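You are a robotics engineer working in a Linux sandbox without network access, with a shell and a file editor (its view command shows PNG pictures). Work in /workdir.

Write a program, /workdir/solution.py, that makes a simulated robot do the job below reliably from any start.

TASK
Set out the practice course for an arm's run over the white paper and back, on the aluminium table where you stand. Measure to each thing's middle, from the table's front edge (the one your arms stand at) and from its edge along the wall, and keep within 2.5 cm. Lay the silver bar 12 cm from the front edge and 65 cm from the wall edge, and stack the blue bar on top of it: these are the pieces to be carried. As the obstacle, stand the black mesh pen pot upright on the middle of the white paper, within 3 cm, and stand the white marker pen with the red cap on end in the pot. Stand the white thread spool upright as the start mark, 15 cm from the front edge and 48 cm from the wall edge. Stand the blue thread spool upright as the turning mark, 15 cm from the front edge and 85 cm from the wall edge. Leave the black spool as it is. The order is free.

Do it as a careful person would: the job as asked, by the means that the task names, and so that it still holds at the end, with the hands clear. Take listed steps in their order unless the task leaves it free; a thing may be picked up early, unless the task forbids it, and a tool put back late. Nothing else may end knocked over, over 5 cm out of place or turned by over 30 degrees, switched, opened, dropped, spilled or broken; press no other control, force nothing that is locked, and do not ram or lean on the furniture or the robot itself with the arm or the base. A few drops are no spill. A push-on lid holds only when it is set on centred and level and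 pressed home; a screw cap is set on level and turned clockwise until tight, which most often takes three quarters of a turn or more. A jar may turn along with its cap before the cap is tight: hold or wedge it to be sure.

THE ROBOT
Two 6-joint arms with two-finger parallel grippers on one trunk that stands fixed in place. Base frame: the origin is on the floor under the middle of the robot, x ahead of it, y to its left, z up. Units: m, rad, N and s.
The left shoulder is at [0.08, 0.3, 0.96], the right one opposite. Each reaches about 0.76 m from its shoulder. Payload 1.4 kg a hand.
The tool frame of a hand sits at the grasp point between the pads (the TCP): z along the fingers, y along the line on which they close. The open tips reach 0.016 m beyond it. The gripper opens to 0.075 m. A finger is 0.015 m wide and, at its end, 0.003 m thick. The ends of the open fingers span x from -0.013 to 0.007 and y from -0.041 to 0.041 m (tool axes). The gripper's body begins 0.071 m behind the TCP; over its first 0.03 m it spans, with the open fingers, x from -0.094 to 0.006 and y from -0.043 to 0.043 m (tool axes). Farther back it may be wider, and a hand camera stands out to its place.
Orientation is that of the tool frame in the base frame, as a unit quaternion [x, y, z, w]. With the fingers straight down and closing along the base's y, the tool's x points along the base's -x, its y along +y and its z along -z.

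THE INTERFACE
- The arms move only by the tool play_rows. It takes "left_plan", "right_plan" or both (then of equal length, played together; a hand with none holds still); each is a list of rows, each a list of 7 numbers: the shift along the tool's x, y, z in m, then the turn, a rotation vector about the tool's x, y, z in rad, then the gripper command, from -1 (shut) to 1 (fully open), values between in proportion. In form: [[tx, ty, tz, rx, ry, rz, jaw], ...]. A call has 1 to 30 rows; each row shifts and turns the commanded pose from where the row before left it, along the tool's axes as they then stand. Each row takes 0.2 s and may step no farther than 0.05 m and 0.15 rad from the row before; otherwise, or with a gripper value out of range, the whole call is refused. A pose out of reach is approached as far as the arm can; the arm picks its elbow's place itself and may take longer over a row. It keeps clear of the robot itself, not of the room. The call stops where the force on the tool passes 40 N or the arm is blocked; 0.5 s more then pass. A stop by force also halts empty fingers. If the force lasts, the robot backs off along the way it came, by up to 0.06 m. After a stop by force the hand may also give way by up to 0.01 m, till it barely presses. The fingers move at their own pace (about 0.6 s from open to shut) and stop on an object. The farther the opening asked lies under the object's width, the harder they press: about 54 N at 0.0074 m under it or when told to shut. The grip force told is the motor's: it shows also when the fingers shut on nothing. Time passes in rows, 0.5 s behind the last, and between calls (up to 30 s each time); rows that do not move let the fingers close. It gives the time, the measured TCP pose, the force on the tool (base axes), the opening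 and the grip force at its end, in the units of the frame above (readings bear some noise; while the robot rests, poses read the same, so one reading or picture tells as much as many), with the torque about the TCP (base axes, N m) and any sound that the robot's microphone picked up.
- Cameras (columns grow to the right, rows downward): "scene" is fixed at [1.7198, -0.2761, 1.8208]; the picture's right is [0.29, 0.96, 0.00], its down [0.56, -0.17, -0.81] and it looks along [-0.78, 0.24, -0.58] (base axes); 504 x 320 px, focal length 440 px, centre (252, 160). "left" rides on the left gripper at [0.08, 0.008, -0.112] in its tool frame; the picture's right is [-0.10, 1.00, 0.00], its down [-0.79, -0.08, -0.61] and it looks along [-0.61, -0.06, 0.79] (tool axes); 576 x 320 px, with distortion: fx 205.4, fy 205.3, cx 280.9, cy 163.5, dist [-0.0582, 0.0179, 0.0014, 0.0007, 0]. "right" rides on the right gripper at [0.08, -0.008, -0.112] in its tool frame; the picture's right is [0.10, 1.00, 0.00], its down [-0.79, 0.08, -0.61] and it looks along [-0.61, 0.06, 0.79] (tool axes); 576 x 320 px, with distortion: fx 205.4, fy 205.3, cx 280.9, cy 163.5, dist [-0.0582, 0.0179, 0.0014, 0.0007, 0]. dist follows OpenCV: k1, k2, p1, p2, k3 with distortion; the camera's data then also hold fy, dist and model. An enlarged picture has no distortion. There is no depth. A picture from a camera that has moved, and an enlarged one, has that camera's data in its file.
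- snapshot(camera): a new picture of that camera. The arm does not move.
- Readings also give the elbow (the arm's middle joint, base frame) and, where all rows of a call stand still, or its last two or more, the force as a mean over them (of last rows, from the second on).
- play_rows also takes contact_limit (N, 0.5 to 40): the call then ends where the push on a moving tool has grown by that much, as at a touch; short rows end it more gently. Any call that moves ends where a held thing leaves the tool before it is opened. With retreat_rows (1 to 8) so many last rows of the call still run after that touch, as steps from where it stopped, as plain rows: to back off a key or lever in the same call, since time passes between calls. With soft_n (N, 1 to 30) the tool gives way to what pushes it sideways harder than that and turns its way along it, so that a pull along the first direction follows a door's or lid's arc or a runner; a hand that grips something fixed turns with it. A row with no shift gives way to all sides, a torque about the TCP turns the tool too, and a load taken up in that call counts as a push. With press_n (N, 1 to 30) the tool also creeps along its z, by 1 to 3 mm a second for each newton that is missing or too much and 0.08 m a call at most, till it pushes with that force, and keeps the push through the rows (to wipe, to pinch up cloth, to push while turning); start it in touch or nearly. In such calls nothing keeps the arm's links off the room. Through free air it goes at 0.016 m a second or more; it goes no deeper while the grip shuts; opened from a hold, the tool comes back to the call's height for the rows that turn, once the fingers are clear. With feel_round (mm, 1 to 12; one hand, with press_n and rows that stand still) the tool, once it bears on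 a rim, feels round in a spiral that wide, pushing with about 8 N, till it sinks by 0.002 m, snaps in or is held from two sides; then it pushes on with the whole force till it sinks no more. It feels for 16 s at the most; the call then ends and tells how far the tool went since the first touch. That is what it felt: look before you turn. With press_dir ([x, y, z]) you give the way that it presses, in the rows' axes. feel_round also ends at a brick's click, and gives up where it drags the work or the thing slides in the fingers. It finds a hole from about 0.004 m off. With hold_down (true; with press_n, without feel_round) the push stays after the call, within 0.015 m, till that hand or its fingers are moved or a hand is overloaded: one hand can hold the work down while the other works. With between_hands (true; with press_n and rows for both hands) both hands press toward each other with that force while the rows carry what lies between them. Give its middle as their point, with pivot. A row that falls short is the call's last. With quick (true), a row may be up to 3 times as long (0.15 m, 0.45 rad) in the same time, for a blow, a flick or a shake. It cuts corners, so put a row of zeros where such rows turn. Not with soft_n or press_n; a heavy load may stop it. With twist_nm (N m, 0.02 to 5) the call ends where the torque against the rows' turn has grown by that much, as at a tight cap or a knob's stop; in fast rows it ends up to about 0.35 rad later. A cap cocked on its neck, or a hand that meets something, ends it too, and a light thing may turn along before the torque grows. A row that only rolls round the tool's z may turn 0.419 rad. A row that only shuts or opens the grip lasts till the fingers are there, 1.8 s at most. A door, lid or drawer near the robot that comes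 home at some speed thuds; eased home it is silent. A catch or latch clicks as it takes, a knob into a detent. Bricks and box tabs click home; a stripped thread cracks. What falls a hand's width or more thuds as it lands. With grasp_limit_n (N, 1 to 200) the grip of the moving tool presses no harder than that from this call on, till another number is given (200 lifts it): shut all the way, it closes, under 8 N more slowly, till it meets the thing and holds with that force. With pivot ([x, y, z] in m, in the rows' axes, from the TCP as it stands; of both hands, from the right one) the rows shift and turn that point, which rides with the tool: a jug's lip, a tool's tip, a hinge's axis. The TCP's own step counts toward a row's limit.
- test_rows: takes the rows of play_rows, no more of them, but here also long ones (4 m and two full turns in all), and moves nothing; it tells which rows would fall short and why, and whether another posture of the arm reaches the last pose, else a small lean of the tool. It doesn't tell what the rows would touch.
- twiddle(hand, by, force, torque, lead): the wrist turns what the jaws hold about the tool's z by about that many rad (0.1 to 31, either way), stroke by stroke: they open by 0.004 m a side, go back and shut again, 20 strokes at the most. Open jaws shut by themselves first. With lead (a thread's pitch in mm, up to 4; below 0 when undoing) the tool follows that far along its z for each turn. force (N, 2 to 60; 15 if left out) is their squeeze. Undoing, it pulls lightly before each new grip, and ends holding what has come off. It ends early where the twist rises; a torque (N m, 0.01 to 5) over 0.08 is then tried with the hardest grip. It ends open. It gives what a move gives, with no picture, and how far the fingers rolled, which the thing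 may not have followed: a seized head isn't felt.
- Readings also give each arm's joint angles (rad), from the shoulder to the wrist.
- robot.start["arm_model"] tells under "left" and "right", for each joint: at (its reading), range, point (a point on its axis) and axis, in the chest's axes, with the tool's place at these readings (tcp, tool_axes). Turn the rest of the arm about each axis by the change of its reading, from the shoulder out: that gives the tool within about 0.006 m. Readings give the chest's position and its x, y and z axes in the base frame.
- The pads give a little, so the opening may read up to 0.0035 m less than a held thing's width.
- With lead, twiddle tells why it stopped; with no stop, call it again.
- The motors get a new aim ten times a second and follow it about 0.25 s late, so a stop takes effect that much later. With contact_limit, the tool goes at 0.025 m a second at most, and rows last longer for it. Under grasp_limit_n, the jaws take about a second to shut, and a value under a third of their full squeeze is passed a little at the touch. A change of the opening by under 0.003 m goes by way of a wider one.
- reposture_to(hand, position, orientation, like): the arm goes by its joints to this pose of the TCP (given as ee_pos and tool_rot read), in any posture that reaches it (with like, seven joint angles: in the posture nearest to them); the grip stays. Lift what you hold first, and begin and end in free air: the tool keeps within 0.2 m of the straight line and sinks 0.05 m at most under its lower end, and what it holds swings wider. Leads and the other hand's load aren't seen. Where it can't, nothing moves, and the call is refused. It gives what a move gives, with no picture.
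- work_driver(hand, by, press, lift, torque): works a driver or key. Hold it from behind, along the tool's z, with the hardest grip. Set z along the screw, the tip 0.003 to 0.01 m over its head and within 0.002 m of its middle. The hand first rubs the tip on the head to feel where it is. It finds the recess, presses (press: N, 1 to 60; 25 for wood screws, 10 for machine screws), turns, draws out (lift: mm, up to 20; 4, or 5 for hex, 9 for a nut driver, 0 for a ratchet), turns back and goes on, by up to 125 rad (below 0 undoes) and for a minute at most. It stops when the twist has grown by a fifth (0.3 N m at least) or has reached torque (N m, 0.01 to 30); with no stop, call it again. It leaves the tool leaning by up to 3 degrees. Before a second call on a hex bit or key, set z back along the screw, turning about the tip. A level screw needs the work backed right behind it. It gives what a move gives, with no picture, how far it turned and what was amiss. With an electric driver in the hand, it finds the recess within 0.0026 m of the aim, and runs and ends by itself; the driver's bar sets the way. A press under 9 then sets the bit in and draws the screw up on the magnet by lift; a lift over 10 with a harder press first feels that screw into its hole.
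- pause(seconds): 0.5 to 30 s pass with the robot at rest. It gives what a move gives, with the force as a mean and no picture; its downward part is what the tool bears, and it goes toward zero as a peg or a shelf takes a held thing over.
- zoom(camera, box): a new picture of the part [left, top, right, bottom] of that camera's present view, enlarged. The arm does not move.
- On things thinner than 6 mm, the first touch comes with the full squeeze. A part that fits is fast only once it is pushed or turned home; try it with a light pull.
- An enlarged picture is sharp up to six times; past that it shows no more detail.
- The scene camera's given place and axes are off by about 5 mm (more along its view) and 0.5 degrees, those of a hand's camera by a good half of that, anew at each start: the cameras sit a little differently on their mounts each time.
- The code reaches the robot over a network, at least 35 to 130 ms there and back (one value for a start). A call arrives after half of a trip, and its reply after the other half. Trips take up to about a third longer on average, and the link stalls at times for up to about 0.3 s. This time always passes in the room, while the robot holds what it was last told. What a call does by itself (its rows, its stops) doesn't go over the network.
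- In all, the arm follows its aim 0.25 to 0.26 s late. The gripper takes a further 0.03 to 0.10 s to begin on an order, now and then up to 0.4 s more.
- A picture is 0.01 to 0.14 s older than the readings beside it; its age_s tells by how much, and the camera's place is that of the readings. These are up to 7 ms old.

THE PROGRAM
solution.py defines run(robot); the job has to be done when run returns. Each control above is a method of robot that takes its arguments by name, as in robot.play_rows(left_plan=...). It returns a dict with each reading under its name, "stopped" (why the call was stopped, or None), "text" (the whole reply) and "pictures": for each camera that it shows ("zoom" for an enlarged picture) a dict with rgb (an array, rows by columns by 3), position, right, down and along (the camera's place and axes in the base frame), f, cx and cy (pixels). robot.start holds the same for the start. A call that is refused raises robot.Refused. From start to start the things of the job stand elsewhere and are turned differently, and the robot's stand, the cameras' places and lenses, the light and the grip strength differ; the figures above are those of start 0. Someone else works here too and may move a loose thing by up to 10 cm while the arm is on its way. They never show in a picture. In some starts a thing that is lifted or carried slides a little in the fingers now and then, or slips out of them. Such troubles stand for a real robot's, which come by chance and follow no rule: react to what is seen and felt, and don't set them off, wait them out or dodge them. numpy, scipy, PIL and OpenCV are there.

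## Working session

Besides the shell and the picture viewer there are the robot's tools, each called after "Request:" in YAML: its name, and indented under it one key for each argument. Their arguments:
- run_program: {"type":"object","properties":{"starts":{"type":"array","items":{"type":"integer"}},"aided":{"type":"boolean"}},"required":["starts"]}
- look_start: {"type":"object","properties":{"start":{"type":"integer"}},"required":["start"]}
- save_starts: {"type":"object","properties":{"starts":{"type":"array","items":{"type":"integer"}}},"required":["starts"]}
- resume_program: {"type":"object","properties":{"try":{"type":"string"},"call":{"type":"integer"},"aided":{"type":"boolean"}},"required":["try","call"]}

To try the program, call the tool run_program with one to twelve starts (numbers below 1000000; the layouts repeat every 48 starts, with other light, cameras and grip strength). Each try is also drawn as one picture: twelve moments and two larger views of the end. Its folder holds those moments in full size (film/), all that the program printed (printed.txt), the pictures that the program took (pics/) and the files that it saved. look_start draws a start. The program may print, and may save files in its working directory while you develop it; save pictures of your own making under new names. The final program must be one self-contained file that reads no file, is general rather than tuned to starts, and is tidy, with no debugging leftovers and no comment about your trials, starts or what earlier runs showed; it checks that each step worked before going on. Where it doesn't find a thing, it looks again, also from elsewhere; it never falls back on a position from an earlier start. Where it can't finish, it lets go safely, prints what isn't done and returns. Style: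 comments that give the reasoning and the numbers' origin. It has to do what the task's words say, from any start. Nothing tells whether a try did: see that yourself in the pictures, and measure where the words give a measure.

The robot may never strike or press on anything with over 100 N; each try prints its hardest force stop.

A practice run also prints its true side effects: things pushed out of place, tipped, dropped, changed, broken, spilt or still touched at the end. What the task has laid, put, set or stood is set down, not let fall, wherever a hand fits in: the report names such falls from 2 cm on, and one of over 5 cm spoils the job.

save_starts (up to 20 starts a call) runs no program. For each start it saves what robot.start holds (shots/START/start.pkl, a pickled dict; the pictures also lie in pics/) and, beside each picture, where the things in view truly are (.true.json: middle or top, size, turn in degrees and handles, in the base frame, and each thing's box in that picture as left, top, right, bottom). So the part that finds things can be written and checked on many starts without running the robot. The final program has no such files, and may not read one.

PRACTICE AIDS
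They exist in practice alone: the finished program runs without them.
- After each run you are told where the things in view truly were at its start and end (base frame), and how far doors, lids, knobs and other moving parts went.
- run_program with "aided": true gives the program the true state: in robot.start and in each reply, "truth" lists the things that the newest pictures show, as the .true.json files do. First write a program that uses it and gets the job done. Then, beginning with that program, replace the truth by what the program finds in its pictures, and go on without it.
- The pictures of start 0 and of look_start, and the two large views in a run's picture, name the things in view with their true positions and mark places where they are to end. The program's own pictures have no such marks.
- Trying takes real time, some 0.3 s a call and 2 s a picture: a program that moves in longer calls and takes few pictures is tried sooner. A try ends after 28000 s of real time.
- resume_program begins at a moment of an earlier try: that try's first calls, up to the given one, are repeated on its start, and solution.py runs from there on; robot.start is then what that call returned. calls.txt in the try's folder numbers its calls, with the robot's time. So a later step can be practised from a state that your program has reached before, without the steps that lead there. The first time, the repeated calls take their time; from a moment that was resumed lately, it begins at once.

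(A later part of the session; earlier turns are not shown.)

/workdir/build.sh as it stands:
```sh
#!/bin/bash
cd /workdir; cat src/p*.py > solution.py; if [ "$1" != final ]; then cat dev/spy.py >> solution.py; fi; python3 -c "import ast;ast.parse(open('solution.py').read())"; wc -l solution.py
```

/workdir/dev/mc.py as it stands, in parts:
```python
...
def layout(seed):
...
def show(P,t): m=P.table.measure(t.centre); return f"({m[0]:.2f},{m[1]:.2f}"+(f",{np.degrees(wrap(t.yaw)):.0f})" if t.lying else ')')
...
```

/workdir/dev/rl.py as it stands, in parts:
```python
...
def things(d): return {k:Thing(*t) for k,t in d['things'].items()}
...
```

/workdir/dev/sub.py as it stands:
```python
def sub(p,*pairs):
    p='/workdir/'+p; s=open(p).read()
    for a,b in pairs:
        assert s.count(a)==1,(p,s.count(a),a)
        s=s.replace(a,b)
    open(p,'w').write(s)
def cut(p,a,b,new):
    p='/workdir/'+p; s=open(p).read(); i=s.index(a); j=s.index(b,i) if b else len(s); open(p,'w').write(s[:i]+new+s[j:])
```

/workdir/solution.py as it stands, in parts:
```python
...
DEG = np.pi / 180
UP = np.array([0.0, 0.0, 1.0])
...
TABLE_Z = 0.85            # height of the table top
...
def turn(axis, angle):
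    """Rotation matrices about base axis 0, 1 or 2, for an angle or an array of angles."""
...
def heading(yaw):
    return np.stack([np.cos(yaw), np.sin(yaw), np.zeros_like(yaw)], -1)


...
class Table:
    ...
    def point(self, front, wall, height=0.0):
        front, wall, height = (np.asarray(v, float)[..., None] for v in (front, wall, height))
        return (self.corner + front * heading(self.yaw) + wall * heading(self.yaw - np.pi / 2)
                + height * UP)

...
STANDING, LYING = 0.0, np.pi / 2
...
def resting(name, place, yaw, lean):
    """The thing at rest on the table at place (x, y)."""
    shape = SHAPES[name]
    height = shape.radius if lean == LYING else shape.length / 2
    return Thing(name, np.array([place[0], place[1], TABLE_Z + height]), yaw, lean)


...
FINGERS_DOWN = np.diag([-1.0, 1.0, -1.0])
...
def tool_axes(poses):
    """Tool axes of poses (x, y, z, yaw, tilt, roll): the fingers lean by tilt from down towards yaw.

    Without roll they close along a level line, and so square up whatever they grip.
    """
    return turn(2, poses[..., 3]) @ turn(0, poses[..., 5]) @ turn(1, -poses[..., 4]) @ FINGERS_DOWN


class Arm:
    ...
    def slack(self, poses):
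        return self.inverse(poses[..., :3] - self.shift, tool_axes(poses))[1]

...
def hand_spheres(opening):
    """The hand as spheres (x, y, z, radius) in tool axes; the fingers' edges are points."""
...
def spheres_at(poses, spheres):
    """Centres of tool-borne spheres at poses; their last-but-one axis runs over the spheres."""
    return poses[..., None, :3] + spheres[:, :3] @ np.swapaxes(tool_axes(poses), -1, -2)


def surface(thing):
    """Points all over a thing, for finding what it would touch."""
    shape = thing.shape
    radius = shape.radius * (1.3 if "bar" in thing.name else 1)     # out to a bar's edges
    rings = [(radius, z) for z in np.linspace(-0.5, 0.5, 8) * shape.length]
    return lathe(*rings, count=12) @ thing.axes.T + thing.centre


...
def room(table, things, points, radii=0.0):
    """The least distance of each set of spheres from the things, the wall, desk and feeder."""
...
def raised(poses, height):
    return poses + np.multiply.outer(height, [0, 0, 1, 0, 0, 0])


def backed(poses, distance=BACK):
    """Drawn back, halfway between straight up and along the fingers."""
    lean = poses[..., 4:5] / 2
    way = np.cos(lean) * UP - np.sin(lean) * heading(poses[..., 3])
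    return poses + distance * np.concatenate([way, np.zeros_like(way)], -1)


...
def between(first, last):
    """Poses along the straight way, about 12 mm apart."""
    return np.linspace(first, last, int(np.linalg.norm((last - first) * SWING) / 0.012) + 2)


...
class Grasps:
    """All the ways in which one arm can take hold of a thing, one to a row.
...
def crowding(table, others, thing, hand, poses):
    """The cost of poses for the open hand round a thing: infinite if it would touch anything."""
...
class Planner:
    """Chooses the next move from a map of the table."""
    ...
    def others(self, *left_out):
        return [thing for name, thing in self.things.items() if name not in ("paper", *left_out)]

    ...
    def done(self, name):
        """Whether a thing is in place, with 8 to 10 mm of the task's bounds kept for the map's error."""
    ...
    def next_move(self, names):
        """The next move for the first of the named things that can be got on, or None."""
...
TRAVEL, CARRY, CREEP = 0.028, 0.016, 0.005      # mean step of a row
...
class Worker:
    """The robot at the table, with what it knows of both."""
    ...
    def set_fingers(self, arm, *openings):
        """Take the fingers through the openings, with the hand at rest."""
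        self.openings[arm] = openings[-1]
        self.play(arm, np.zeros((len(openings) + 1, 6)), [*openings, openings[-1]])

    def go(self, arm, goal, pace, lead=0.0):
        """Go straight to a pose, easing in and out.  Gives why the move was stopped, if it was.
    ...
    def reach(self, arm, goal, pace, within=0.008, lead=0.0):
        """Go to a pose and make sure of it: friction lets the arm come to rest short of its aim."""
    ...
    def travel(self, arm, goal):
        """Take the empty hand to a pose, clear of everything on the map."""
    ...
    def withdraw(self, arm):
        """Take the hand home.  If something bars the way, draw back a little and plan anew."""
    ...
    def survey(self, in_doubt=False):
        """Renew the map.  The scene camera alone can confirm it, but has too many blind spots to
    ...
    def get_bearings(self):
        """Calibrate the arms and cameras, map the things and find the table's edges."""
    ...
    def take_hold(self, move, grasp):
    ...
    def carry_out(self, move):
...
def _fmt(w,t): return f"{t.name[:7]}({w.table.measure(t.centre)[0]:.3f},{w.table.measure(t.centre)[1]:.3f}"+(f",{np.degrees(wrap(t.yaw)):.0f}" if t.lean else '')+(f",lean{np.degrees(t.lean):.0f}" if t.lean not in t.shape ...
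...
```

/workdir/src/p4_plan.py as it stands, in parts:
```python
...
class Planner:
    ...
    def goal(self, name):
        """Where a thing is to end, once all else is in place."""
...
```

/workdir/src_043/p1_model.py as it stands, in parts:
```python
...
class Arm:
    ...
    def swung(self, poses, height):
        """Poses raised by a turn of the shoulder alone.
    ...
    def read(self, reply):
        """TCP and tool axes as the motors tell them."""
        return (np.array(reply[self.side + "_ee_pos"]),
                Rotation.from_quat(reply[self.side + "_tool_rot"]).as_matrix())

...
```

View /workdir/runs/045_start46/film.png

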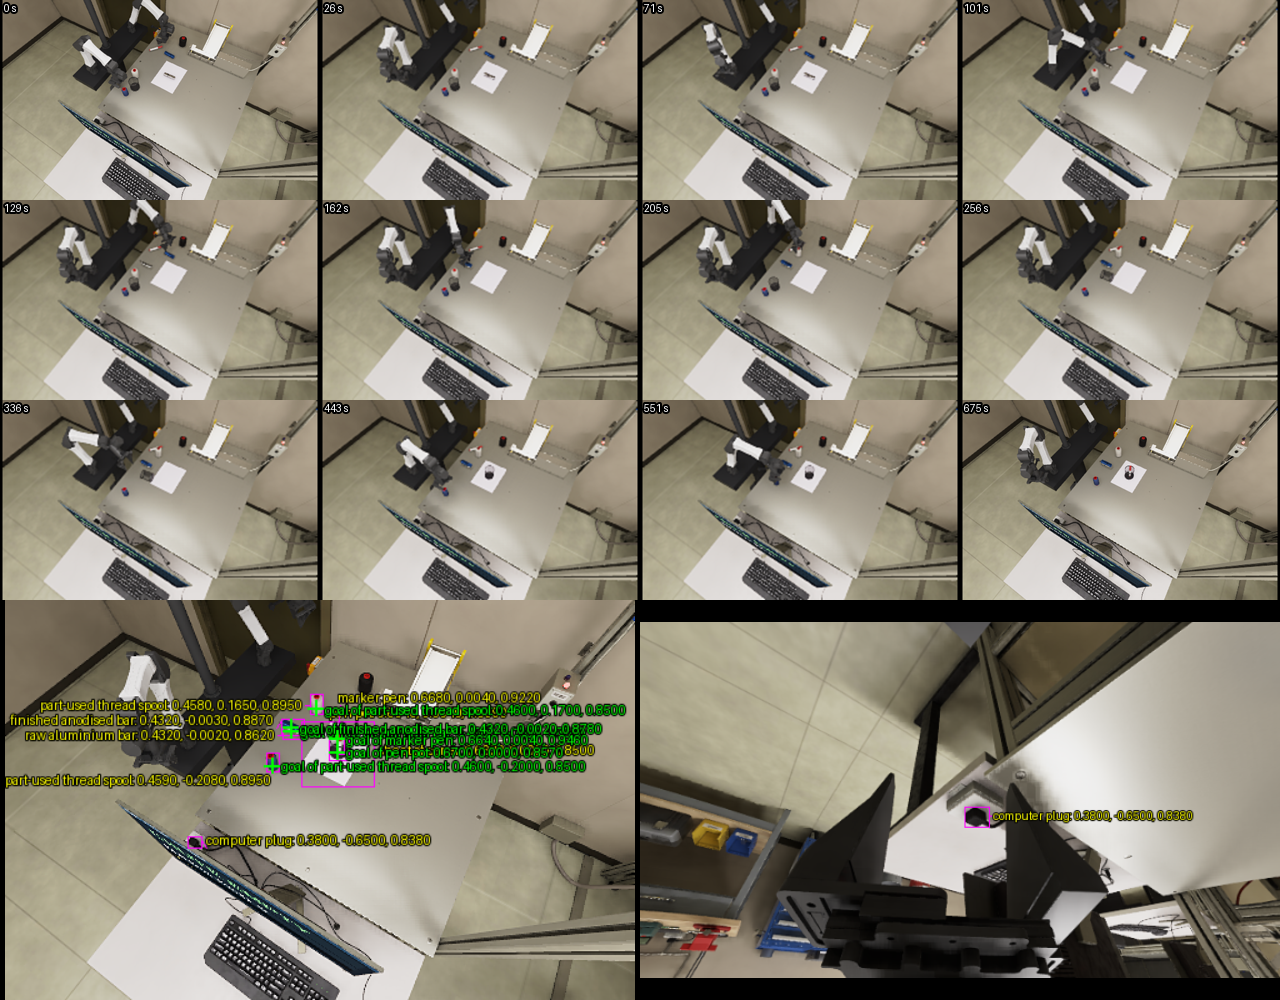

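```bash
cd /workdir; cat > dev/exp_topple.py <<'E'


# ======== development only: lay the pot down, then let the planner stand it up
def _as_pose(tcp,axes):
    yaw,roll,pitch=Rotation.from_matrix(axes@FINGERS_DOWN).as_euler("ZXY"); return np.r_[tcp,yaw,-pitch,roll]
def _plan_topple(P,rng):
    pot=P.things['pot']; others=P.others('pot'); hand=hand_spheres(0.034); G={}
    for a in P.arms:
        g=Grasps(a,pot,False)
        if len(g.poses):
            c=g.cost+crowding(P.table,others,pot,hand,g.poses); ok=np.flatnonzero(np.isfinite(c))
            if len(ok): G[a]=(g,ok)
    if not G: return None
    away=rng.random()<0.4
    for _ in range(20000):
        phi=(rng.uniform(-10,45) if away else rng.uniform(125,250))*DEG
        spot=P.table.point(rng.uniform(.17,.33),rng.uniform(.6,.85)); L=resting('pot',spot,phi,LYING)
        if room(P.table,others,surface(L))<0.035: continue
        a=list(G)[rng.integers(len(G))]; g,ok=G[a]; i=rng.choice(ok); th=62*DEG
        R=Rotation.from_rotvec(th*np.cross(UP,heading(phi))).as_matrix()@turn(2,rng.uniform(-1,1))
        axes=R@tool_axes(g.poses[i]); c=np.r_[spot[:2],TABLE_Z+.04*np.sin(th)+.05*np.cos(th)+.003]
        pose=_as_pose(c-axes@g.middle[i],axes); out=pose+np.r_[0.045*R[:,2],0,0,0]
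        ps=np.array([pose,out,raised(out,.06),raised(pose,.1),raised(g.poses[i],.1)])
        pts=spheres_at(ps,hand)
        if a.slack(np.vstack([ps,between(ps[3],ps[4])])).min()>0.05 and (pts[...,2]-hand[:,3]).min()>TABLE_Z+.012 and room(P.table,others,pts,hand[:,3]).min()>.012:
            return P.move(a,pot,L,g,i,pose),out,phi
def _loop(w,names,n):
    P=w.planner
    for _ in range(n):
        move=P.next_move(names)
        if not move: break
        doubted=set()
        try: w.carry_out(move)
        except Hitch as h: print("Looking again:",h); doubted=h.moved; P.failed.append(move)
        w.withdraw(move.arm); w.survey(in_doubt=bool(doubted))
def _work(w):
    w.get_bearings(); P=w.planner=Planner(w.arms,w.table,w.things)
    _loop(w,['silver bar'],2)
    found=_plan_topple(P,np.random.default_rng(int(1e6*abs(w.things['pot'].centre[0]))))
    if not found: print('no topple'); return
    m,out,phi=found; a=m.arm; _W['m']=m; w.openings[a]=m.opening
    w.travel(a,backed(m.grasp)); w.take_hold(m,m.grasp)
    for p in (raised(m.grasp,.1),raised(m.place,.1),m.place): w.reach(a,p,CARRY,within=.01)
    w.set_fingers(a,0.034); w.go(a,out,CREEP); w.go(a,raised(out,.06),CARRY)
    w.things['pot']=m.target; w.withdraw(a); w.survey(in_doubt=True)
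    print('laid',_fmt(w,m.target),'seen',_fmt(w,w.things['pot']) if 'pot' in w.things else None)
    _loop(w,['pot'],3)
    print('pot done',P.done('pot'),_fmt(w,w.things['pot']) if 'pot' in w.things else None)
Worker.work=_work
E
./build.sh; cat dev/exp_topple.py >> solution.py; sed -n 1,60p dev/mc.py | cut -c1-220
```

```text
1989 solution.py
"""planner Monte Carlo: mc.py first last [disturb]"""
import os; os.environ['OMP_NUM_THREADS']='1'
exec(open('/workdir/dev/rl.py').read())
import time
MODEL=pickle.load(open('/workdir/shots/0/start.pkl','rb'))['arm_model']
if not os.path.exists('/workdir/dev/cals.pkl'):
    pickle.dump([views(os.path.basename(r))[-1][2]['arms'] for r in sorted(glob.glob('/workdir/runs/01[23]_*'))],open('/workdir/dev/cals.pkl','wb'))
CALS=pickle.load(open('/workdir/dev/cals.pkl','rb'))
STANDS=[(.312,.744)]*6+[(.312,.694)]*2+[(.312,.644)]*2+[(.312,.794)]*2+[(.362,.744)]*4+[(.362,.794)]*2+[(.362,.694)]*2
R={'blue spool':(.12,.21,.9,1.1),'blue bar':(.23,.345,.34,.46),'marker':(.04,.19,.41,.67),'white spool':(.08,.145,.75,.875),'pot':(.245,.415,.84,.99),'silver bar':(.35,.37,.63,.66)}
def layout(seed):
    g=np.random.default_rng(seed); st=STANDS[g.integers(len(STANDS))]
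    if os.environ.get('FAR'): st=(.362,.644)
    table=Table(np.array([*st,.85]),0.)
    T={'paper':resting('paper',table.point(.358,.642),0.,0.),'black spool':resting('black spool',table.point(.289,.249),0.,0.)}
    for n,(a,b,c,d) in R.items():
        while True:
            t=resting(n,table.point(g.uniform(a,b),g.uniform(c,d)),2*DEG if n=='silver bar' else g.uniform(-np.pi,np.pi),SHAPES[n].rests[0])
            if room(table,[o for k,o in T.items() if k!='paper'],surface(t))>.02 and table.measure(surface(t))[:,0].min()>0: break
        T[n]=t
    arms=[Arm(s,MODEL[s]) for s in('left','right')]; cal=CALS[g.integers(len(CALS))]
    for a in arms: a.offsets,a.shift,a.mount=cal[a.side]
    return Planner(arms,table,T),g
def show(P,t): m=P.table.measure(t.centre); return f"({m[0]:.2f},{m[1]:.2f}"+(f",{np.degrees(wrap(t.yaw)):.0f})" if t.lying else ')')
def sim(seed,disturb=False,stop=None):
    P,g=layout(seed); T=P.things; out=[]; when=g.integers(6) if disturb else -1; tries=Counter(); worst=0
    for k in range(30):
        if k==stop: return P
        t0=time.time(); m=P.next_move([n for n in ORDER if tries[n]<TRIES]); worst=max(worst,time.time()-t0)
        if m is None: break
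        tries[P.made_way_for or m.thing.name]+=1
        if k==when:
            for _ in range(100):
                t=m.thing.shifted(*g.uniform(.05,.09)*heading(g.uniform(0,6.283))[:2])
                if room(P.table,P.others(t.name),surface(t))>.01 and P.table.measure(surface(t))[:,0].min()>0.0: break
            T[t.name]=t; out.append('!'+t.name+show(P,t)); continue
        t=m.outcome
        if t.name=='marker' and not t.lying: t=replace(t,lean=.3)
        T[t.name]=t
        out.append(f"{chr(126) if m.drags else str()}{m.arm.side[0].upper()}:{t.name.split()[0][:2]}{t.name.split()[-1][0]}{'' if P.done(t.name) else '*'+show(P,t)} t{np.degrees(m.grasp[4]):.0f}"+(f" sk{np.degrees(wrap(m
    return P,[n for n in ORDER if not P.done(n)],out,worst
if __name__=='__main__':
    dist=os.environ.get('D')
    seeds=range(int(sys.argv[1]),int(sys.argv[2])) if not os.environ.get('L') else map(int,sys.argv[1:])
    for seed in seeds:
        P,left,out,worst=sim(seed,dist)
        print(seed,'FAIL' if left else 'ok',len(out),f'{worst:.0f}s',P.table.corner[:2],' '.join(n+show(P,P.things[n]) for n in left),'::',' | '.join(out),flush=True)
```

```bash
cd /workdir; cat > dev/t61.py <<'E'
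exec(open("/workdir/dev/mc.py").read().split("\nif __name__")[0])
exec(open('/workdir/dev/exp_topple.py').read())
for s in range(8):
    P,g=layout(s); P.things['silver bar']=P.goal('silver bar'); t0=time.time()
    f=_plan_topple(P,g)
    if not f: print(s,'none',time.time()-t0); continue
    m,out,phi=f; P.things['pot']=m.target; t1=time.time()
    n=P.next_move(['pot'])
    print(s,P.table.corner[:2],show(P,m.target),np.degrees(m.place[3:]).round(),f'{t1-t0:.0f}s',n and (n.thing.name,n.thickness,np.degrees(n.grasp[4]).round(),show(P,n.target)),f'{time.time()-t1:.0f}s',flush=True)
E
timeout 280 python dev/t61.py
```

```text
0 none 9.466570615768433
1 none 9.226982831954956
2 none 9.418214559555054
3 [0.362 0.794] (0.25,0.73,141) [ 58.  61. -62.] 0s ('marker', 0.018, np.float64(25.0), '(0.09,0.42,45)') 42s
4 none 9.773921251296997
5 none 10.150735139846802
6 [0.312 0.644] (0.30,0.75,-126) [-88.  21.  49.] 0s ('pot', 0.004, np.float64(-35.0), '(0.21,0.78)') 2s
7 [0.362 0.694] (0.32,0.60,144) [ 31.  75. -60.] 0s ('pot', 0.004, np.float64(60.0), '(0.12,0.33)') 1s
```

```bash
cd /workdir; python - <<'E'
import sys; sys.path.insert(0,'dev')
from sub import *
sub('dev/exp_topple.py',("raised(pose,.1),raised(g.poses[i],.1)])","a.swung(pose,.06),a.swung(g.poses[i],.06)])"),
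("(raised(m.grasp,.1),raised(m.place,.1),m.place)","(a.swung(m.grasp,.06),a.swung(m.place,.06),m.place)"),
("min()>0.05 and (pts","min()>0.01 and (pts"),("raised(out,.06),a.sw","a.swung(out,.06),a.sw"),("w.go(a,raised(out,.06)","w.go(a,a.swung(out,.06)"),
("_loop(w,['silver bar'],2)","_loop(w,['silver bar','white spool'],5)"))
sub('dev/t61.py',("t0=time.time()\n    f=","P.things['white spool']=P.goal('white spool'); t0=time.time()\n    f="),("n=P.next_move(['pot'])","n=None"))
E
timeout 280 python dev/t61.py
```

```text
0 [0.362 0.794] (0.21,0.76,39) [-14.  45. -56.] 0s None 0s
1 none 12.164616346359253
2 none 12.936100006103516
3 [0.362 0.794] (0.28,0.69,129) [-10. 111. -51.] 0s None 0s
4 [0.362 0.744] (0.32,0.73,130) [ 44.  67. -62.] 0s None 0s
5 none 13.114343643188477
6 [0.312 0.644] (0.31,0.81,133) [ 23.  68. -61.] 0s None 0s
7 [0.362 0.694] (0.30,0.69,144) [ -4. 103. -45.] 0s None 0s
```

```bash
cd /workdir; python - <<'E'
import sys; sys.path.insert(0,'dev')
from sub import *
sub('dev/exp_topple.py',("""    found=_plan_topple(P,np.random.default_rng(int(1e6*abs(w.things['pot'].centre[0]))))
""","""    for _ in range(3):
        found=_plan_topple(P,np.random.default_rng(int(1e6*abs(w.things['pot'].centre[0]))))
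        if found: break
        _loop(w,['pot'],1)
"""),("range(20000)","range(9000)"),("rng.uniform(-10,45) if away","rng.uniform(-15,35) if away"),("away=rng.random()<0.4","away=rng.random()<0.5"))
E
./build.sh; cat dev/exp_topple.py >> solution.py; python -c "import solution"
```

```text
1989 solution.py
```

Request:
run_program:
  starts: [600,601,602,603,604,605,606,607,608,609]
  aided: true

```text
start 600: the program ran to its end; ended at 455 s after 355 calls; force stops 0; side effects: pen pot tipped; picture: runs/046_start600/film.png
truly, at the start (base frame, m): raw aluminium bar middle [0.722, 0.098, 0.863], turned -88.0 degrees; aluminium table top top [0.871, 0.146, 0.85], turned -90.0 degrees; finished anodised bar middle [0.631, 0.381, 0.862], turned 103.0 degrees; pen pot middle [0.613, -0.202, 0.899], turned 169.0 degrees; sheet of paper middle [0.718, 0.102, 0.85]; marker pen middle [0.505, 0.084, 0.859], turned -96.0 degrees; part-used thread spool middle [0.445, -0.099, 0.895], turned 85.0 degrees; part-used thread spool middle [0.491, -0.297, 0.895], turned -49.0 degrees; computer plug middle [0.43, -0.55, 0.838], turned -90.0 degrees; thread spool middle [0.647, 0.495, 0.895], turned -90.0 degrees; power lead middle [0.636, -0.551, 0.836]; keyboard lead middle [0.674, -0.603, 0.82]
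truly, at the end (base frame, m): raw aluminium bar middle [0.481, 0.093, 0.862], turned -91.0 degrees; aluminium table top top [0.871, 0.146, 0.85], turned -90.0 degrees; finished anodised bar middle [0.631, 0.381, 0.862], turned 103.0 degrees; pen pot middle [0.54, -0.035, 0.89], turned 141.0 degrees; sheet of paper middle [0.716, 0.1, 0.85]; marker pen middle [0.45, 0.385, 0.859], turned 45.0 degrees; part-used thread spool middle [0.509, 0.266, 0.895], turned 127.0 degrees; part-used thread spool middle [0.491, -0.297, 0.895], turned -49.0 degrees; computer plug middle [0.43, -0.55, 0.838], turned -90.0 degrees
truly, parts that move: main switch turns from 0 (shut) to 90 (open) degrees: 90 at the start, 90 to 90 on the way, 90 at the end
laid pot(0.190,0.788,30,lean90) seen pot(0.140,0.738,55,lean90)
Looking again: the left hand has come down on something
Looking again: the fingers closed to 0.000 m on the pot
pot done False pot(0.181,0.779,51,lean90)
Not in place: blue bar, pot, blue spool, marker

start 601: the program ran to its end; ended at 189 s after 164 calls; force stops 0; side effects: none; picture: runs/046_start601/film.png
truly, at the start (base frame, m): raw aluminium bar middle [0.674, -0.006, 0.863], turned -87.0 degrees; aluminium table top top [0.822, 0.046, 0.85], turned -90.0 degrees; finished anodised bar middle [0.652, 0.276, 0.862], turned 84.0 degrees; pen pot middle [0.657, -0.25, 0.899], turned -87.0 degrees; sheet of paper middle [0.668, 0.002, 0.85]; marker pen middle [0.495, 0.014, 0.859], turned 75.0 degrees; part-used thread spool middle [0.445, -0.196, 0.895], turned -136.0 degrees; part-used thread spool middle [0.476, -0.375, 0.895], turned 159.0 degrees; thread spool middle [0.597, 0.395, 0.895], turned -90.0 degrees; computer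 plug middle [0.38, -0.65, 0.838], turned -90.0 degrees
truly, at the end (base frame, m): raw aluminium bar middle [0.436, 0.0, 0.862], turned -46.0 degrees; aluminium table top top [0.822, 0.046, 0.85], turned -90.0 degrees; finished anodised bar middle [0.652, 0.276, 0.862], turned 84.0 degrees; pen pot middle [0.658, -0.249, 0.899], turned -80.0 degrees; sheet of paper middle [0.667, 0.002, 0.85]; marker pen middle [0.495, 0.014, 0.859], turned 75.0 degrees; part-used thread spool middle [0.462, 0.167, 0.895], turned -101.0 degrees; part-used thread spool middle [0.476, -0.375, 0.895], turned 159.0 degrees
truly, parts that move: main switch turns from 0 (shut) to 90 (open) degrees: 90 at the start, 90 to 90 on the way, 90 at the end
Stopped: the right arm was stopped: stopped in row 1 (right hand): the held thing left the tool; the commanded pose is now the measured one
Not in place: blue bar, pot, blue spool, marker

start 602: the program ran to its end; ended at 249 s after 197 calls; force stops 0; side effects: pen pot tipped; picture: runs/046_start602/film.png
truly, at the start (base frame, m): raw aluminium bar middle [0.732, 0.141, 0.863], turned -87.0 degrees; aluminium table top top [0.871, 0.196, 0.85], turned -90.0 degrees; finished anodised bar middle [0.65, 0.396, 0.862], turned 135.0 degrees; pen pot middle [0.723, -0.114, 0.899], turned 90.0 degrees; sheet of paper middle [0.718, 0.152, 0.85]; marker pen middle [0.543, 0.179, 0.859], turned 90.0 degrees; part-used thread spool middle [0.484, -0.07, 0.895], turned -134.0 degrees; part-used thread spool middle [0.538, -0.2, 0.895], turned 117.0 degrees; computer plug middle [0.43, -0.5, 0.838], turned -90.0 degrees; power lead middle [0.636, -0.501, 0.836]; thread spool middle [0.647, 0.545, 0.895],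 turned -90.0 degrees; keyboard lead middle [0.674, -0.553, 0.82]; main switch middle [0.27, 0.63, 0.748], turned to 90.0 degrees (shut 0.0, open 90.0)
truly, at the end (base frame, m): raw aluminium bar middle [0.486, 0.142, 0.862], turned -89.0 degrees; aluminium table top top [0.871, 0.196, 0.85], turned -90.0 degrees; finished anodised bar middle [0.65, 0.396, 0.862], turned 135.0 degrees; pen pot middle [0.577, -0.02, 0.89], turned 66.0 degrees; sheet of paper middle [0.716, 0.152, 0.85]; marker pen middle [0.455, 0.438, 0.859], turned 46.0 degrees; part-used thread spool middle [0.51, 0.316, 0.895], turned -91.0 degrees; part-used thread spool middle [0.538, -0.2, 0.895], turned 117.0 degrees; main switch middle [0.27, 0.63, 0.748], turned to 90.0 degrees (shut 0.0, open 90.0)
truly, parts that move: main switch turns from 0 (shut) to 90 (open) degrees: 90 at the start, 90 to 90 on the way, 90 at the end
Stopped: play_rows was refused: row 8 steps farther than a row can; nothing moved
Not in place: blue bar, pot, blue spool, marker

start 603: the program ran to its end; ended at 454 s after 306 calls; force stops 0; side effects: none; picture: runs/046_start603/film.png
truly, at the start (base frame, m): raw aluminium bar middle [0.672, 0.098, 0.863], turned -88.0 degrees; aluminium table top top [0.822, 0.146, 0.85], turned -90.0 degrees; finished anodised bar middle [0.619, 0.323, 0.862], turned 95.0 degrees; pen pot middle [0.634, -0.093, 0.899], turned -13.0 degrees; sheet of paper middle [0.668, 0.102, 0.85]; marker pen middle [0.384, 0.221, 0.859], turned -98.0 degrees; part-used thread spool middle [0.427, -0.036, 0.895], turned 63.0 degrees; part-used thread spool middle [0.446, -0.311, 0.895], turned 167.0 degrees; computer plug middle [0.38, -0.55, 0.838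], turned -90.0 degrees; thread spool middle [0.597, 0.495, 0.895], turned -90.0 degrees; power lead middle [0.586, -0.551, 0.836]; keyboard lead middle [0.624, -0.603, 0.82]
truly, at the end (base frame, m): raw aluminium bar middle [0.431, 0.087, 0.862], turned -90.0 degrees; aluminium table top top [0.822, 0.146, 0.85], turned -90.0 degrees; finished anodised bar middle [0.619, 0.323, 0.862], turned 95.0 degrees; pen pot middle [0.672, 0.111, 0.899], turned -95.0 degrees; sheet of paper middle [0.674, 0.111, 0.85]; marker pen middle [0.384, 0.221, 0.859], turned -98.0 degrees; part-used thread spool middle [0.455, 0.26, 0.895], turned 100.0 degrees; part-used thread spool middle [0.446, -0.311, 0.895], turned 167.0 degrees; computer plug middle [0.38, -0.55, 0.838], turned -90.0 degrees
truly, parts that move: main switch turns from 0 (shut) to 90 (open) degrees: 90 at the start, 90 to 90 on the way, 90 at the end; feeder ram slides from 0 (shut) to 124 (open) mm: 0 at the start, 0 to 0 on the way, 0 at the end
laid pot(0.243,0.709,-130,lean90) seen pot(0.291,0.780,-138,lean90)
pot done True pot(0.364,0.629)
Not in place: blue bar, blue spool, marker

start 604: the program ran to its end; ended at 696 s after 578 calls; force stops 0; side effects: none; picture: runs/046_start604/film.png
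truly, at the start (base frame, m): raw aluminium bar middle [0.676, 0.16, 0.863], turned -87.0 degrees; aluminium table top top [0.822, 0.196, 0.85], turned -90.0 degrees; finished anodised bar middle [0.569, 0.408, 0.862], turned 154.0 degrees; pen pot middle [0.682, -0.191, 0.899], turned 171.0 degrees; sheet of paper middle [0.668, 0.152, 0.85]; marker pen middle [0.467, 0.353, 0.859], turned 98.0 degrees; part-used thread spool middle [0.437, -0.031, 0.895], turned -125.0 degrees; part-used thread spool middle [0.488, -0.16, 0.895], turned 27.0 degrees; computer plug middle [0.38, -0.5, 0.838], turned -90.0 degrees; power lead middle [0.586, -0.501, 0.836]; thread spool middle [0.597, 0.545, 0.895], turned -90.0 degrees; keyboard lead middle [0.624, -0.553, 0.82]
truly, at the end (base frame, m): raw aluminium bar middle [0.434, 0.142, 0.862], turned -90.0 degrees; aluminium table top top [0.822, 0.196, 0.85], turned -90.0 degrees; finished anodised bar middle [0.569, 0.408, 0.862], turned 154.0 degrees; pen pot middle [0.665, 0.141, 0.899], turned 82.0 degrees; sheet of paper middle [0.659, 0.125, 0.85]; marker pen middle [0.427, 0.464, 0.86], turned 22.0 degrees; part-used thread spool middle [0.458, 0.315, 0.895], turned -81.0 degrees; part-used thread spool middle [0.4, -0.105, 0.895], turned 40.0 degrees; computer plug middle [0.38, -0.5, 0.838], turned -90.0 degrees
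truly, parts that move: main switch turns from 0 (shut) to 90 (open) degrees: 90 at the start, 90 to 90 on the way, 90 at the end; feeder ram slides from 0 (shut) to 124 (open) mm: 0 at the start, 0 to 0 on the way, 0 at the end
Looking again: the fingers closed to 0.000 m on the marker
laid pot(0.308,0.815,-141,lean90) seen pot(0.269,0.848,-141,lean90)
pot done True pot(0.355,0.653)
Not in place: blue bar, blue spool, marker

start 605: the program ran to its end; ended at 439 s after 367 calls; force stops 0; side effects: none; picture: runs/046_start605/film.png
truly, at the start (base frame, m): raw aluminium bar middle [0.665, 0.049, 0.863], turned -87.0 degrees; aluminium table top top [0.822, 0.096, 0.85], turned -90.0 degrees; finished anodised bar middle [0.592, 0.272, 0.862], turned 58.0 degrees; pen pot middle [0.604, -0.2, 0.899], turned 179.0 degrees; sheet of paper middle [0.668, 0.052, 0.85]; marker pen middle [0.419, 0.142, 0.859], turned 32.0 degrees; part-used thread spool middle [0.422, -0.067, 0.895], turned -139.0 degrees; part-used thread spool middle [0.48, -0.215, 0.895], turned -43.0 degrees; thread spool middle [0.597, 0.445, 0.895], turned -90.0 degrees; power lead middle [0.586, -0.601, 0.836]; keyboard lead middle [0.624, -0.653, 0.82]
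truly, at the end (base frame, m): raw aluminium bar middle [0.431, 0.044, 0.862], turned -89.0 degrees; aluminium table top top [0.822, 0.096, 0.85], turned -90.0 degrees; finished anodised bar middle [0.592, 0.272, 0.862], turned 58.0 degrees; pen pot middle [0.66, 0.048, 0.899], turned -132.0 degrees; sheet of paper middle [0.66, 0.045, 0.85]; marker pen middle [0.432, 0.36, 0.859], turned 22.0 degrees; part-used thread spool middle [0.463, 0.214, 0.895], turned -105.0 degrees; part-used thread spool middle [0.48, -0.215, 0.895], turned -43.0 degrees; computer plug middle [0.38, -0.6, 0.838], turned -90.0 degrees
truly, parts that move: main switch turns from 0 (shut) to 90 (open) degrees: 90 at the start, 90 to 90 on the way, 90 at the end
laid pot(0.177,0.785,-122,lean90) seen pot(0.181,0.799,-151,lean90)
pot done True pot(0.351,0.647)
Not in place: blue bar, blue spool, marker

start 606: the program ran to its end; ended at 571 s after 473 calls; force stops 0; side effects: none; picture: runs/046_start606/film.png
truly, at the start (base frame, m): raw aluminium bar middle [0.676, 0.06, 0.863], turned -87.0 degrees; aluminium table top top [0.822, 0.096, 0.85], turned -90.0 degrees; finished anodised bar middle [0.643, 0.27, 0.862], turned -11.0 degrees; pen pot middle [0.655, -0.214, 0.899], turned -91.0 degrees; sheet of paper middle [0.668, 0.052, 0.85]; marker pen middle [0.425, 0.101, 0.859], turned 58.0 degrees; part-used thread spool middle [0.426, -0.056, 0.895], turned -51.0 degrees; part-used thread spool middle [0.477, -0.281, 0.895], turned -173.0 degrees; thread spool middle [0.597, 0.445, 0.895], turned -90.0 degrees; computer plug middle [0.38, -0.6, 0.838], turned -90.0 degrees; power lead middle [0.586, -0.601, 0.836]
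truly, at the end (base frame, m): raw aluminium bar middle [0.43, 0.043, 0.862], turned -90.0 degrees; aluminium table top top [0.822, 0.096, 0.85], turned -90.0 degrees; finished anodised bar middle [0.643, 0.27, 0.862], turned -11.0 degrees; pen pot middle [0.662, 0.066, 0.899], turned 19.0 degrees; sheet of paper middle [0.655, 0.067, 0.85]; marker pen middle [0.453, 0.338, 0.859], turned -1.0 degrees; part-used thread spool middle [0.401, -0.088, 0.895], turned -56.0 degrees; part-used thread spool middle [0.477, -0.281, 0.895], turned -173.0 degrees; computer plug middle [0.38, -0.6, 0.838], turned -90.0 degrees
truly, parts that move: main switch turns from 0 (shut) to 90 (open) degrees: 90 at the start, 90 to 90 on the way, 90 at the end; feeder ram slides from 0 (shut) to 124 (open) mm: 0 at the start, 0 to 0 on the way, 0 at the end
Looking again: the fingers closed to 0.000 m on the marker
laid pot(0.297,0.620,156,lean90) seen pot(0.221,0.591,157,lean90)
pot done True pot(0.354,0.629)
Not in place: blue bar, white spool, blue spool, marker

start 607: the program ran to its end; ended at 541 s after 342 calls; force stops 0; side effects: pen pot tipped; picture: runs/046_start607/film.png
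truly, at the start (base frame, m): raw aluminium bar middle [0.676, 0.11, 0.863], turned -87.0 degrees; aluminium table top top [0.822, 0.146, 0.85], turned -90.0 degrees; finished anodised bar middle [0.654, 0.313, 0.862], turned 143.0 degrees; pen pot middle [0.699, -0.172, 0.899], turned -87.0 degrees; sheet of paper middle [0.668, 0.102, 0.85]; marker pen middle [0.485, 0.159, 0.859], turned 173.0 degrees; part-used thread spool middle [0.434, -0.054, 0.895], turned -82.0 degrees; part-used thread spool middle [0.484, -0.282, 0.895], turned 71.0 degrees; computer plug middle [0.38, -0.55, 0.838], turned -90.0 degrees; thread spool middle [0.597, 0.495, 0.895], turned -90.0 degrees; power lead middle [0.586, -0.551, 0.836]; keyboard lead middle [0.624, -0.603, 0.82]
truly, at the end (base frame, m): raw aluminium bar middle [0.43, 0.095, 0.862], turned -1.0 degrees; aluminium table top top [0.822, 0.146, 0.85], turned -90.0 degrees; finished anodised bar middle [0.654, 0.313, 0.862], turned 143.0 degrees; pen pot middle [0.513, 0.009, 0.89], turned -54.0 degrees; sheet of paper middle [0.659, 0.107, 0.85]; marker pen middle [0.485, 0.159, 0.859], turned 173.0 degrees; part-used thread spool middle [0.457, 0.266, 0.895], turned -47.0 degrees; part-used thread spool middle [0.484, -0.282, 0.895], turned 71.0 degrees; computer plug middle [0.38, -0.55, 0.838], turned -90.0 degrees; thread spool middle [0.597, 0.495, 0.895], turned -90.0 degrees
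truly, parts that move: main switch turns from 0 (shut) to 90 (open) degrees: 90 at the start, 90 to 90 on the way, 90 at the end
Looking again: the left arm was stopped: stopped in row 12 (left hand): the held thing left the tool; the commanded pose is now the measured one
Looking again: the left arm was stopped: stopped in row 14 (left hand): the held thing left the tool; the commanded pose is now the measured one
laid pot(0.174,0.764,32,lean90) seen pot(0.204,0.738,36,lean90)
pot done False pot(0.204,0.738,36,lean90)
Not in place: blue bar, pot, blue spool, marker

start 608: the program ran to its end; ended at 462 s after 384 calls; force stops 0; side effects: none; picture: runs/046_start608/film.png
truly, at the start (base frame, m): raw aluminium bar middle [0.678, 0.096, 0.863], turned -88.0 degrees; aluminium table top top [0.822, 0.146, 0.85], turned -90.0 degrees; finished anodised bar middle [0.6, 0.386, 0.862], turned -11.0 degrees; pen pot middle [0.663, -0.222, 0.899], turned 7.0 degrees; sheet of paper middle [0.668, 0.102, 0.85]; marker pen middle [0.478, 0.125, 0.859], turned 63.0 degrees; part-used thread spool middle [0.46, -0.035, 0.895], turned 107.0 degrees; part-used thread spool middle [0.486, -0.163, 0.895], turned -29.0 degrees; computer plug middle [0.38, -0.55, 0.838], turned -90.0 degrees; thread spool middle [0.597, 0.495, 0.895], turned -90.0 degrees; power lead middle [0.586, -0.551, 0.836]; keyboard lead middle [0.624, -0.603, 0.82]
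truly, at the end (base frame, m): raw aluminium bar middle [0.434, 0.088, 0.862], turned -90.0 degrees; aluminium table top top [0.822, 0.146, 0.85], turned -90.0 degrees; finished anodised bar middle [0.6, 0.386, 0.862], turned -11.0 degrees; pen pot middle [0.443, -0.053, 0.899], turned 124.0 degrees; sheet of paper middle [0.663, 0.096, 0.85]; marker pen middle [0.438, 0.382, 0.859], turned 22.0 degrees; part-used thread spool middle [0.457, 0.261, 0.895], turned 142.0 degrees; part-used thread spool middle [0.369, -0.247, 0.895], turned -36.0 degrees; computer plug middle [0.38, -0.55, 0.838], turned -90.0 degrees; thread spool middle [0.597, 0.495, 0.895], turned -90.0 degrees
truly, parts that move: main switch turns from 0 (shut) to 90 (open) degrees: 90 at the start, 90 to 90 on the way, 90 at the end
laid pot(0.285,0.728,-117,lean90) seen pot(0.255,0.794,-119,lean90)
Looking again: the right arm stays 0.043 m off its aim
pot done False pot(0.133,0.797)
Not in place: blue bar, pot, blue spool, marker

start 609: the program ran to its end; ended at 488 s after 369 calls; force stops 0; side effects: none; picture: runs/046_start609/film.png
truly, at the start (base frame, m): raw aluminium bar middle [0.666, 0.105, 0.863], turned -87.0 degrees; aluminium table top top [0.822, 0.146, 0.85], turned -90.0 degrees; finished anodised bar middle [0.648, 0.328, 0.862], turned -92.0 degrees; pen pot middle [0.647, -0.193, 0.899], turned 96.0 degrees; sheet of paper middle [0.668, 0.102, 0.85]; marker pen middle [0.4, 0.092, 0.859], turned 67.0 degrees; part-used thread spool middle [0.392, -0.045, 0.895], turned -48.0 degrees; part-used thread spool middle [0.461, -0.235, 0.895], turned 68.0 degrees; computer plug middle [0.38, -0.55, 0.838], turned -90.0 degrees; thread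 spool middle [0.597, 0.495, 0.895], turned -90.0 degrees; power lead middle [0.586, -0.551, 0.836]; keyboard lead middle [0.624, -0.603, 0.82]
truly, at the end (base frame, m): raw aluminium bar middle [0.431, 0.094, 0.862], turned -90.0 degrees; aluminium table top top [0.822, 0.146, 0.85], turned -90.0 degrees; finished anodised bar middle [0.648, 0.328, 0.862], turned -92.0 degrees; pen pot middle [0.66, 0.098, 0.899], turned -137.0 degrees; sheet of paper middle [0.662, 0.096, 0.85]; marker pen middle [0.453, 0.385, 0.859], turned 0.0 degrees; part-used thread spool middle [0.455, 0.265, 0.895], turned -7.0 degrees; part-used thread spool middle [0.431, -0.242, 0.895], turned 57.0 degrees; computer plug middle [0.38, -0.55, 0.838], turned -90.0 degrees
truly, parts that move: main switch turns from 0 (shut) to 90 (open) degrees: 90 at the start, 90 to 90 on the way, 90 at the end
laid pot(0.248,0.832,-118,lean90) seen pot(0.231,0.876,-116,lean90)
pot done True pot(0.351,0.650)
Not in place: blue bar, blue spool, marker
```

```bash
cd /workdir; for s in 603 604 605 606 608 609; do echo == $s; sed -n '/^laid/,$p' runs/046_start$s/dbg.txt | grep "MOVE\|PEEK\|LOWERED\|again\|fingers 0.000\|done" | cut -c1-170; done
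```

```text
== 603
#182 MOVE 2s right pot(0.291,0.780,-138,lean90) -> pot(0.120,0.810) tilt 60/-10 way 3 h9
  #197 r fingers 0.000 -> w5.4 grip 54.9 z0.8915 F[-4.1 -1.5  0.5]
  #198 PEEK gripped off(ahead,side,up) [3.9 3.8 0. ] {'yaw': 137.0, 'tilt': 87, 'foot_top_z': [0.833, 0.952]}
  #211 PEEK above off(ahead,side,up) [ 0.   4.1 -6.3] {'yaw': -102.0, 'tilt': 17, 'foot_top_z': [0.87, 0.994]}
  #216 LOWERED 3.4
  #217 PEEK lowered off(ahead,side,up) [ 0.8  4.2 -5.9] {'yaw': -102.0, 'tilt': 16, 'foot_top_z': [0.847, 0.969]}
#258 MOVE 2s left pot(0.138,0.845) -> pot(0.363,0.637) tilt 45/45 way 1 h3
  #271 l fingers 0.000 -> w6.8 grip 55.0 z0.9413 F[-4.6  3.8 -0.1]
  #272 PEEK gripped off(ahead,side,up) [1.2 2.6 0.6] {'yaw': -141.0, 'tilt': 0, 'foot_top_z': [0.85, 0.948]}
  #285 PEEK above off(ahead,side,up) [-1.7  4.8  2.2] {'yaw': -97.0, 'tilt': 8, 'foot_top_z': [0.88, 0.992]}
  #290 LOWERED -3.6
  #291 PEEK lowered off(ahead,side,up) [-1.3  4.3  3.1] {'yaw': -97.0, 'tilt': 7, 'foot_top_z': [0.849, 0.958]}
pot done True pot(0.364,0.629)
== 604
#381 MOVE 20s right blue sp(0.179,0.954) -> blue sp(0.090,0.900) tilt 20/20 way 1 h3
  #396 r fingers 0.000 -> w43.2 grip 49.8 z0.9054 F[-3.1 -1.   0.4]
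  #397 PEEK gripped off(ahead,side,up) [-1.7 -1.4  1.6] {'yaw': 28.0, 'tilt': 1, 'foot_top_z': [0.85, 0.941]}
  #411 PEEK above off(ahead,side,up) [-2.  -0.9  0. ] {'yaw': 40.0, 'tilt': 5, 'foot_top_z': [0.876, 0.971]}
  #417 LOWERED -1.2
  #418 PEEK lowered off(ahead,side,up) [-1.  -0.2  0.7] {'yaw': 40.0, 'tilt': 1, 'foot_top_z': [0.85, 0.941]}
#434 MOVE 6s right pot(0.268,0.848,-141,lean90) -> pot(0.090,0.780) tilt 60/-10 way 3 h9
  #454 r fingers 0.000 -> w6.0 grip 49.8 z0.8891 F[-4.2 -1.6  0. ]
  #455 PEEK gripped off(ahead,side,up) [ 2.7 -4.1  2.6] {'yaw': 129.0, 'tilt': 87, 'foot_top_z': [0.837, 0.947]}
  #471 PEEK above off(ahead,side,up) [ 2.4 -4.8 -7.9] {'yaw': 19.0, 'tilt': 18, 'foot_top_z': [0.866, 0.994]}
  #476 LOWERED 4.7
  #477 PEEK lowered off(ahead,side,up) [ 3.  -4.  -7.9] {'yaw': 19.0, 'tilt': 17, 'foot_top_z': [0.845, 0.972]}
#522 MOVE 2s left pot(0.067,0.752) -> pot(0.358,0.650) tilt 45/45 way 2 h3
  #537 l fingers 0.000 -> w5.1 grip 49.7 z0.9414 F[-0.4  1.5  1.9]
  #538 PEEK gripped off(ahead,side,up) [ 0.7 -1.3  2.7] {'yaw': 60.0, 'tilt': 3, 'foot_top_z': [0.849, 0.953]}
  #553 PEEK above off(ahead,side,up) [ 1.3 -5.6  1.8] {'yaw': 80.0, 'tilt': 10, 'foot_top_z': [0.877, 0.993]}
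  #560 LOWERED -1.8
  #561 PEEK lowered off(ahead,side,up) [ 0.7 -1.4  2.4] {'yaw': 80.0, 'tilt': 10, 'foot_top_z': [0.847, 0.963]}
pot done True pot(0.355,0.653)
== 605
#256 MOVE 3s right pot(0.181,0.799,-151,lean90) -> pot(0.120,0.780) tilt 60/-20 way 2 h9
  #271 r fingers 0.000 -> w4.7 grip 60.4 z0.8899 F[-0.1 -0.3  0.7]
  #272 PEEK gripped off(ahead,side,up) [6.4 2.9 1.8] {'yaw': 119.0, 'tilt': 87, 'foot_top_z': [0.845, 0.939]}
  #287 PEEK above off(ahead,side,up) [-1.4  1.9 -6.7] {'yaw': -157.0, 'tilt': 9, 'foot_top_z': [0.869, 0.982]}
  #292 LOWERED 3.7
  #293 PEEK lowered off(ahead,side,up) [-0.8  1.1 -6.6] {'yaw': -158.0, 'tilt': 8, 'foot_top_z': [0.848, 0.96]}
#310 MOVE 2s left pot(0.121,0.794) -> pot(0.358,0.643) tilt 50/50 way 1 h3
  #327 l fingers 0.000 -> w6.4 grip 59.9 z0.9404 F[ 0.3 -1.3  0.9]
  #328 PEEK gripped off(ahead,side,up) [-2.5 -3.2  2.7] {'yaw': -145.0, 'tilt': 2, 'foot_top_z': [0.85, 0.951]}
  #342 PEEK above off(ahead,side,up) [-1.8 -6.1  2.9] {'yaw': -135.0, 'tilt': 9, 'foot_top_z': [0.879, 0.991]}
  #348 LOWERED -3.0
  #349 PEEK lowered off(ahead,side,up) [-2.3 -3.5  3.6] {'yaw': -134.0, 'tilt': 9, 'foot_top_z': [0.85, 0.96]}
pot done True pot(0.351,0.647)
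== 606
#310 MOVE 148s left white s(0.150,0.478) -> white s(0.090,0.780) tilt 25/25 way 3 h5
  #325 l fingers 0.000 -> w56.0 grip 53.6 z0.9063 F[-1.2  0.3  1.7]
  #326 PEEK gripped off(ahead,side,up) [ 2.1 -0.7  0.7] {'yaw': -19.0, 'tilt': 0, 'foot_top_z': [0.85, 0.941]}
  #341 PEEK above off(ahead,side,up) [ 1.8  0.9 -2. ] {'yaw': -55.0, 'tilt': 3, 'foot_top_z': [0.874, 0.967]}
  #346 LOWERED 2.2
  #347 PEEK lowered off(ahead,side,up) [ 2.  -0.7 -2.2] {'yaw': -56.0, 'tilt': 1, 'foot_top_z': [0.85, 0.941]}
#362 MOVE 2s left pot(0.221,0.592,157,lean90) -> pot(0.120,0.210) tilt 60/-30 way 3 h9
  #378 l fingers 0.000 -> w6.0 grip 54.0 z0.8914 F[-2.9  1.8  0.5]
  #379 PEEK gripped off(ahead,side,up) [5.1 4.3 0.5] {'yaw': -108.0, 'tilt': 87, 'foot_top_z': [0.834, 0.95]}
  #395 PEEK above off(ahead,side,up) [-0.6  0.4 -6.4] {'yaw': 84.0, 'tilt': 8, 'foot_top_z': [0.869, 0.979]}
  #400 LOWERED 6.4
  #401 PEEK lowered off(ahead,side,up) [ 0.6  1.1 -6.2] {'yaw': 85.0, 'tilt': 10, 'foot_top_z': [0.849, 0.961]}
#416 MOVE 1s left pot(0.123,0.211) -> pot(0.351,0.638) tilt 50/50 way 3 h5
  #430 l fingers 0.000 -> w5.1 grip 54.0 z0.9433 F[-1.1  0.2  1.5]
  #431 PEEK gripped off(ahead,side,up) [ 0.6  3.1 -0.2] {'yaw': 80.0, 'tilt': 1, 'foot_top_z': [0.85, 0.95]}
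  #449 PEEK above off(ahead,side,up) [-0.3  4.  -3.8] {'yaw': 21.0, 'tilt': 7, 'foot_top_z': [0.876, 0.986]}
  #456 LOWERED 2.2
  #457 PEEK lowered off(ahead,side,up) [-0.4  3.6 -3.3] {'yaw': 21.0, 'tilt': 7, 'foot_top_z': [0.848, 0.959]}
pot done True pot(0.354,0.629)
== 608
#247 MOVE 16s right blue sp(0.177,0.906) -> blue sp(0.060,0.990) tilt 15/15 way 1 h3
  #261 r fingers 0.000 -> w42.8 grip 57.3 z0.9059 F[ 1.  -1.5  2.8]
  #262 PEEK gripped off(ahead,side,up) [-0.5 -0.2  1.1] {'yaw': -28.0, 'tilt': 0, 'foot_top_z': [0.85, 0.941]}
  #275 PEEK above off(ahead,side,up) [-1.4  2.   1.8] {'yaw': -36.0, 'tilt': 6, 'foot_top_z': [0.877, 0.974]}
  #280 LOWERED -1.6
  #281 PEEK lowered off(ahead,side,up) [-0.6  2.   2.2] {'yaw': -36.0, 'tilt': 1, 'foot_top_z': [0.85, 0.941]}
#296 MOVE 2s right pot(0.254,0.794,-119,lean90) -> pot(0.120,0.810) tilt -35/55 way 3 h10
  #313 PEEK lowered off(ahead,side,up) [-28.6  19.8  19.8] {'yaw': -27.0, 'tilt': 90, 'foot_top_z': [0.843, 0.937]}
Looking again: the right arm stays 0.043 m off its aim
#329 MOVE 2s right pot(0.256,0.785,-117,lean90) -> pot(0.120,0.810) tilt -30/60 way 3 h11
  #345 r fingers 0.000 -> w6.1 grip 57.8 z0.8911 F[ 3.  -0.2  2. ]
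  #346 PEEK gripped off(ahead,side,up) [  3.3 -11.5  -2.5] {'yaw': -11.0, 'tilt': 90, 'foot_top_z': [0.845, 0.934]}
  #363 PEEK above off(ahead,side,up) [ 9.7 -7.7  3.5] {'yaw': 120.0, 'tilt': 14, 'foot_top_z': [0.873, 0.995]}
  #369 LOWERED -1.3
  #370 PEEK lowered off(ahead,side,up) [10.4 -8.5  2.9] {'yaw': 120.0, 'tilt': 12, 'foot_top_z': [0.846, 0.965]}
pot done False pot(0.133,0.797)
== 609
#222 MOVE 22s right blue sp(0.152,0.983) -> blue sp(0.120,0.990) tilt 10/10 way 1 h3
  #236 r fingers 0.000 -> w43.3 grip 50.8 z0.9051 F[-4.9 -0.4  0.1]
  #237 PEEK gripped off(ahead,side,up) [1.5 1.7 1.9] {'yaw': 67.0, 'tilt': 0, 'foot_top_z': [0.85, 0.941]}
  #248 PEEK above off(ahead,side,up) [0.2 2.2 1.8] {'yaw': 57.0, 'tilt': 5, 'foot_top_z': [0.878, 0.974]}
  #254 LOWERED -2.8
  #255 PEEK lowered off(ahead,side,up) [0.7 1.8 2.1] {'yaw': 57.0, 'tilt': 1, 'foot_top_z': [0.85, 0.941]}
#268 MOVE 2s right pot(0.231,0.877,-116,lean90) -> pot(0.120,0.810) tilt -30/60 way 3 h9
  #283 r fingers 0.000 -> w6.8 grip 50.9 z0.8905 F[-2.2  0.7 -0.2]
  #284 PEEK gripped off(ahead,side,up) [  4.2 -12.5  -1.6] {'yaw': -7.0, 'tilt': 90, 'foot_top_z': [0.844, 0.935]}
  #298 PEEK above off(ahead,side,up) [ 2.7 -6.2  3. ] {'yaw': -153.0, 'tilt': 9, 'foot_top_z': [0.877, 0.992]}
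  #304 LOWERED -3.5
  #305 PEEK lowered off(ahead,side,up) [ 3.5 -8.5  3.1] {'yaw': -154.0, 'tilt': 8, 'foot_top_z': [0.848, 0.96]}
#318 MOVE 2s left pot(0.121,0.800) -> pot(0.359,0.646) tilt 50/50 way 1 h3
  #335 l fingers 0.000 -> w7.6 grip 51.1 z0.9390 F[ 1.4 -1.   0.9]
  #336 PEEK gripped off(ahead,side,up) [-2.5 -4.   3.9] {'yaw': -151.0, 'tilt': 2, 'foot_top_z': [0.85, 0.951]}
  #348 PEEK above off(ahead,side,up) [-2.8 -8.5  3.3] {'yaw': -141.0, 'tilt': 8, 'foot_top_z': [0.88, 0.99]}
  #354 LOWERED -4.4
  #355 PEEK lowered off(ahead,side,up) [-3.9 -4.9  4.4] {'yaw': -140.0, 'tilt': 8, 'foot_top_z': [0.85, 0.958]}
pot done True pot(0.351,0.650)
```

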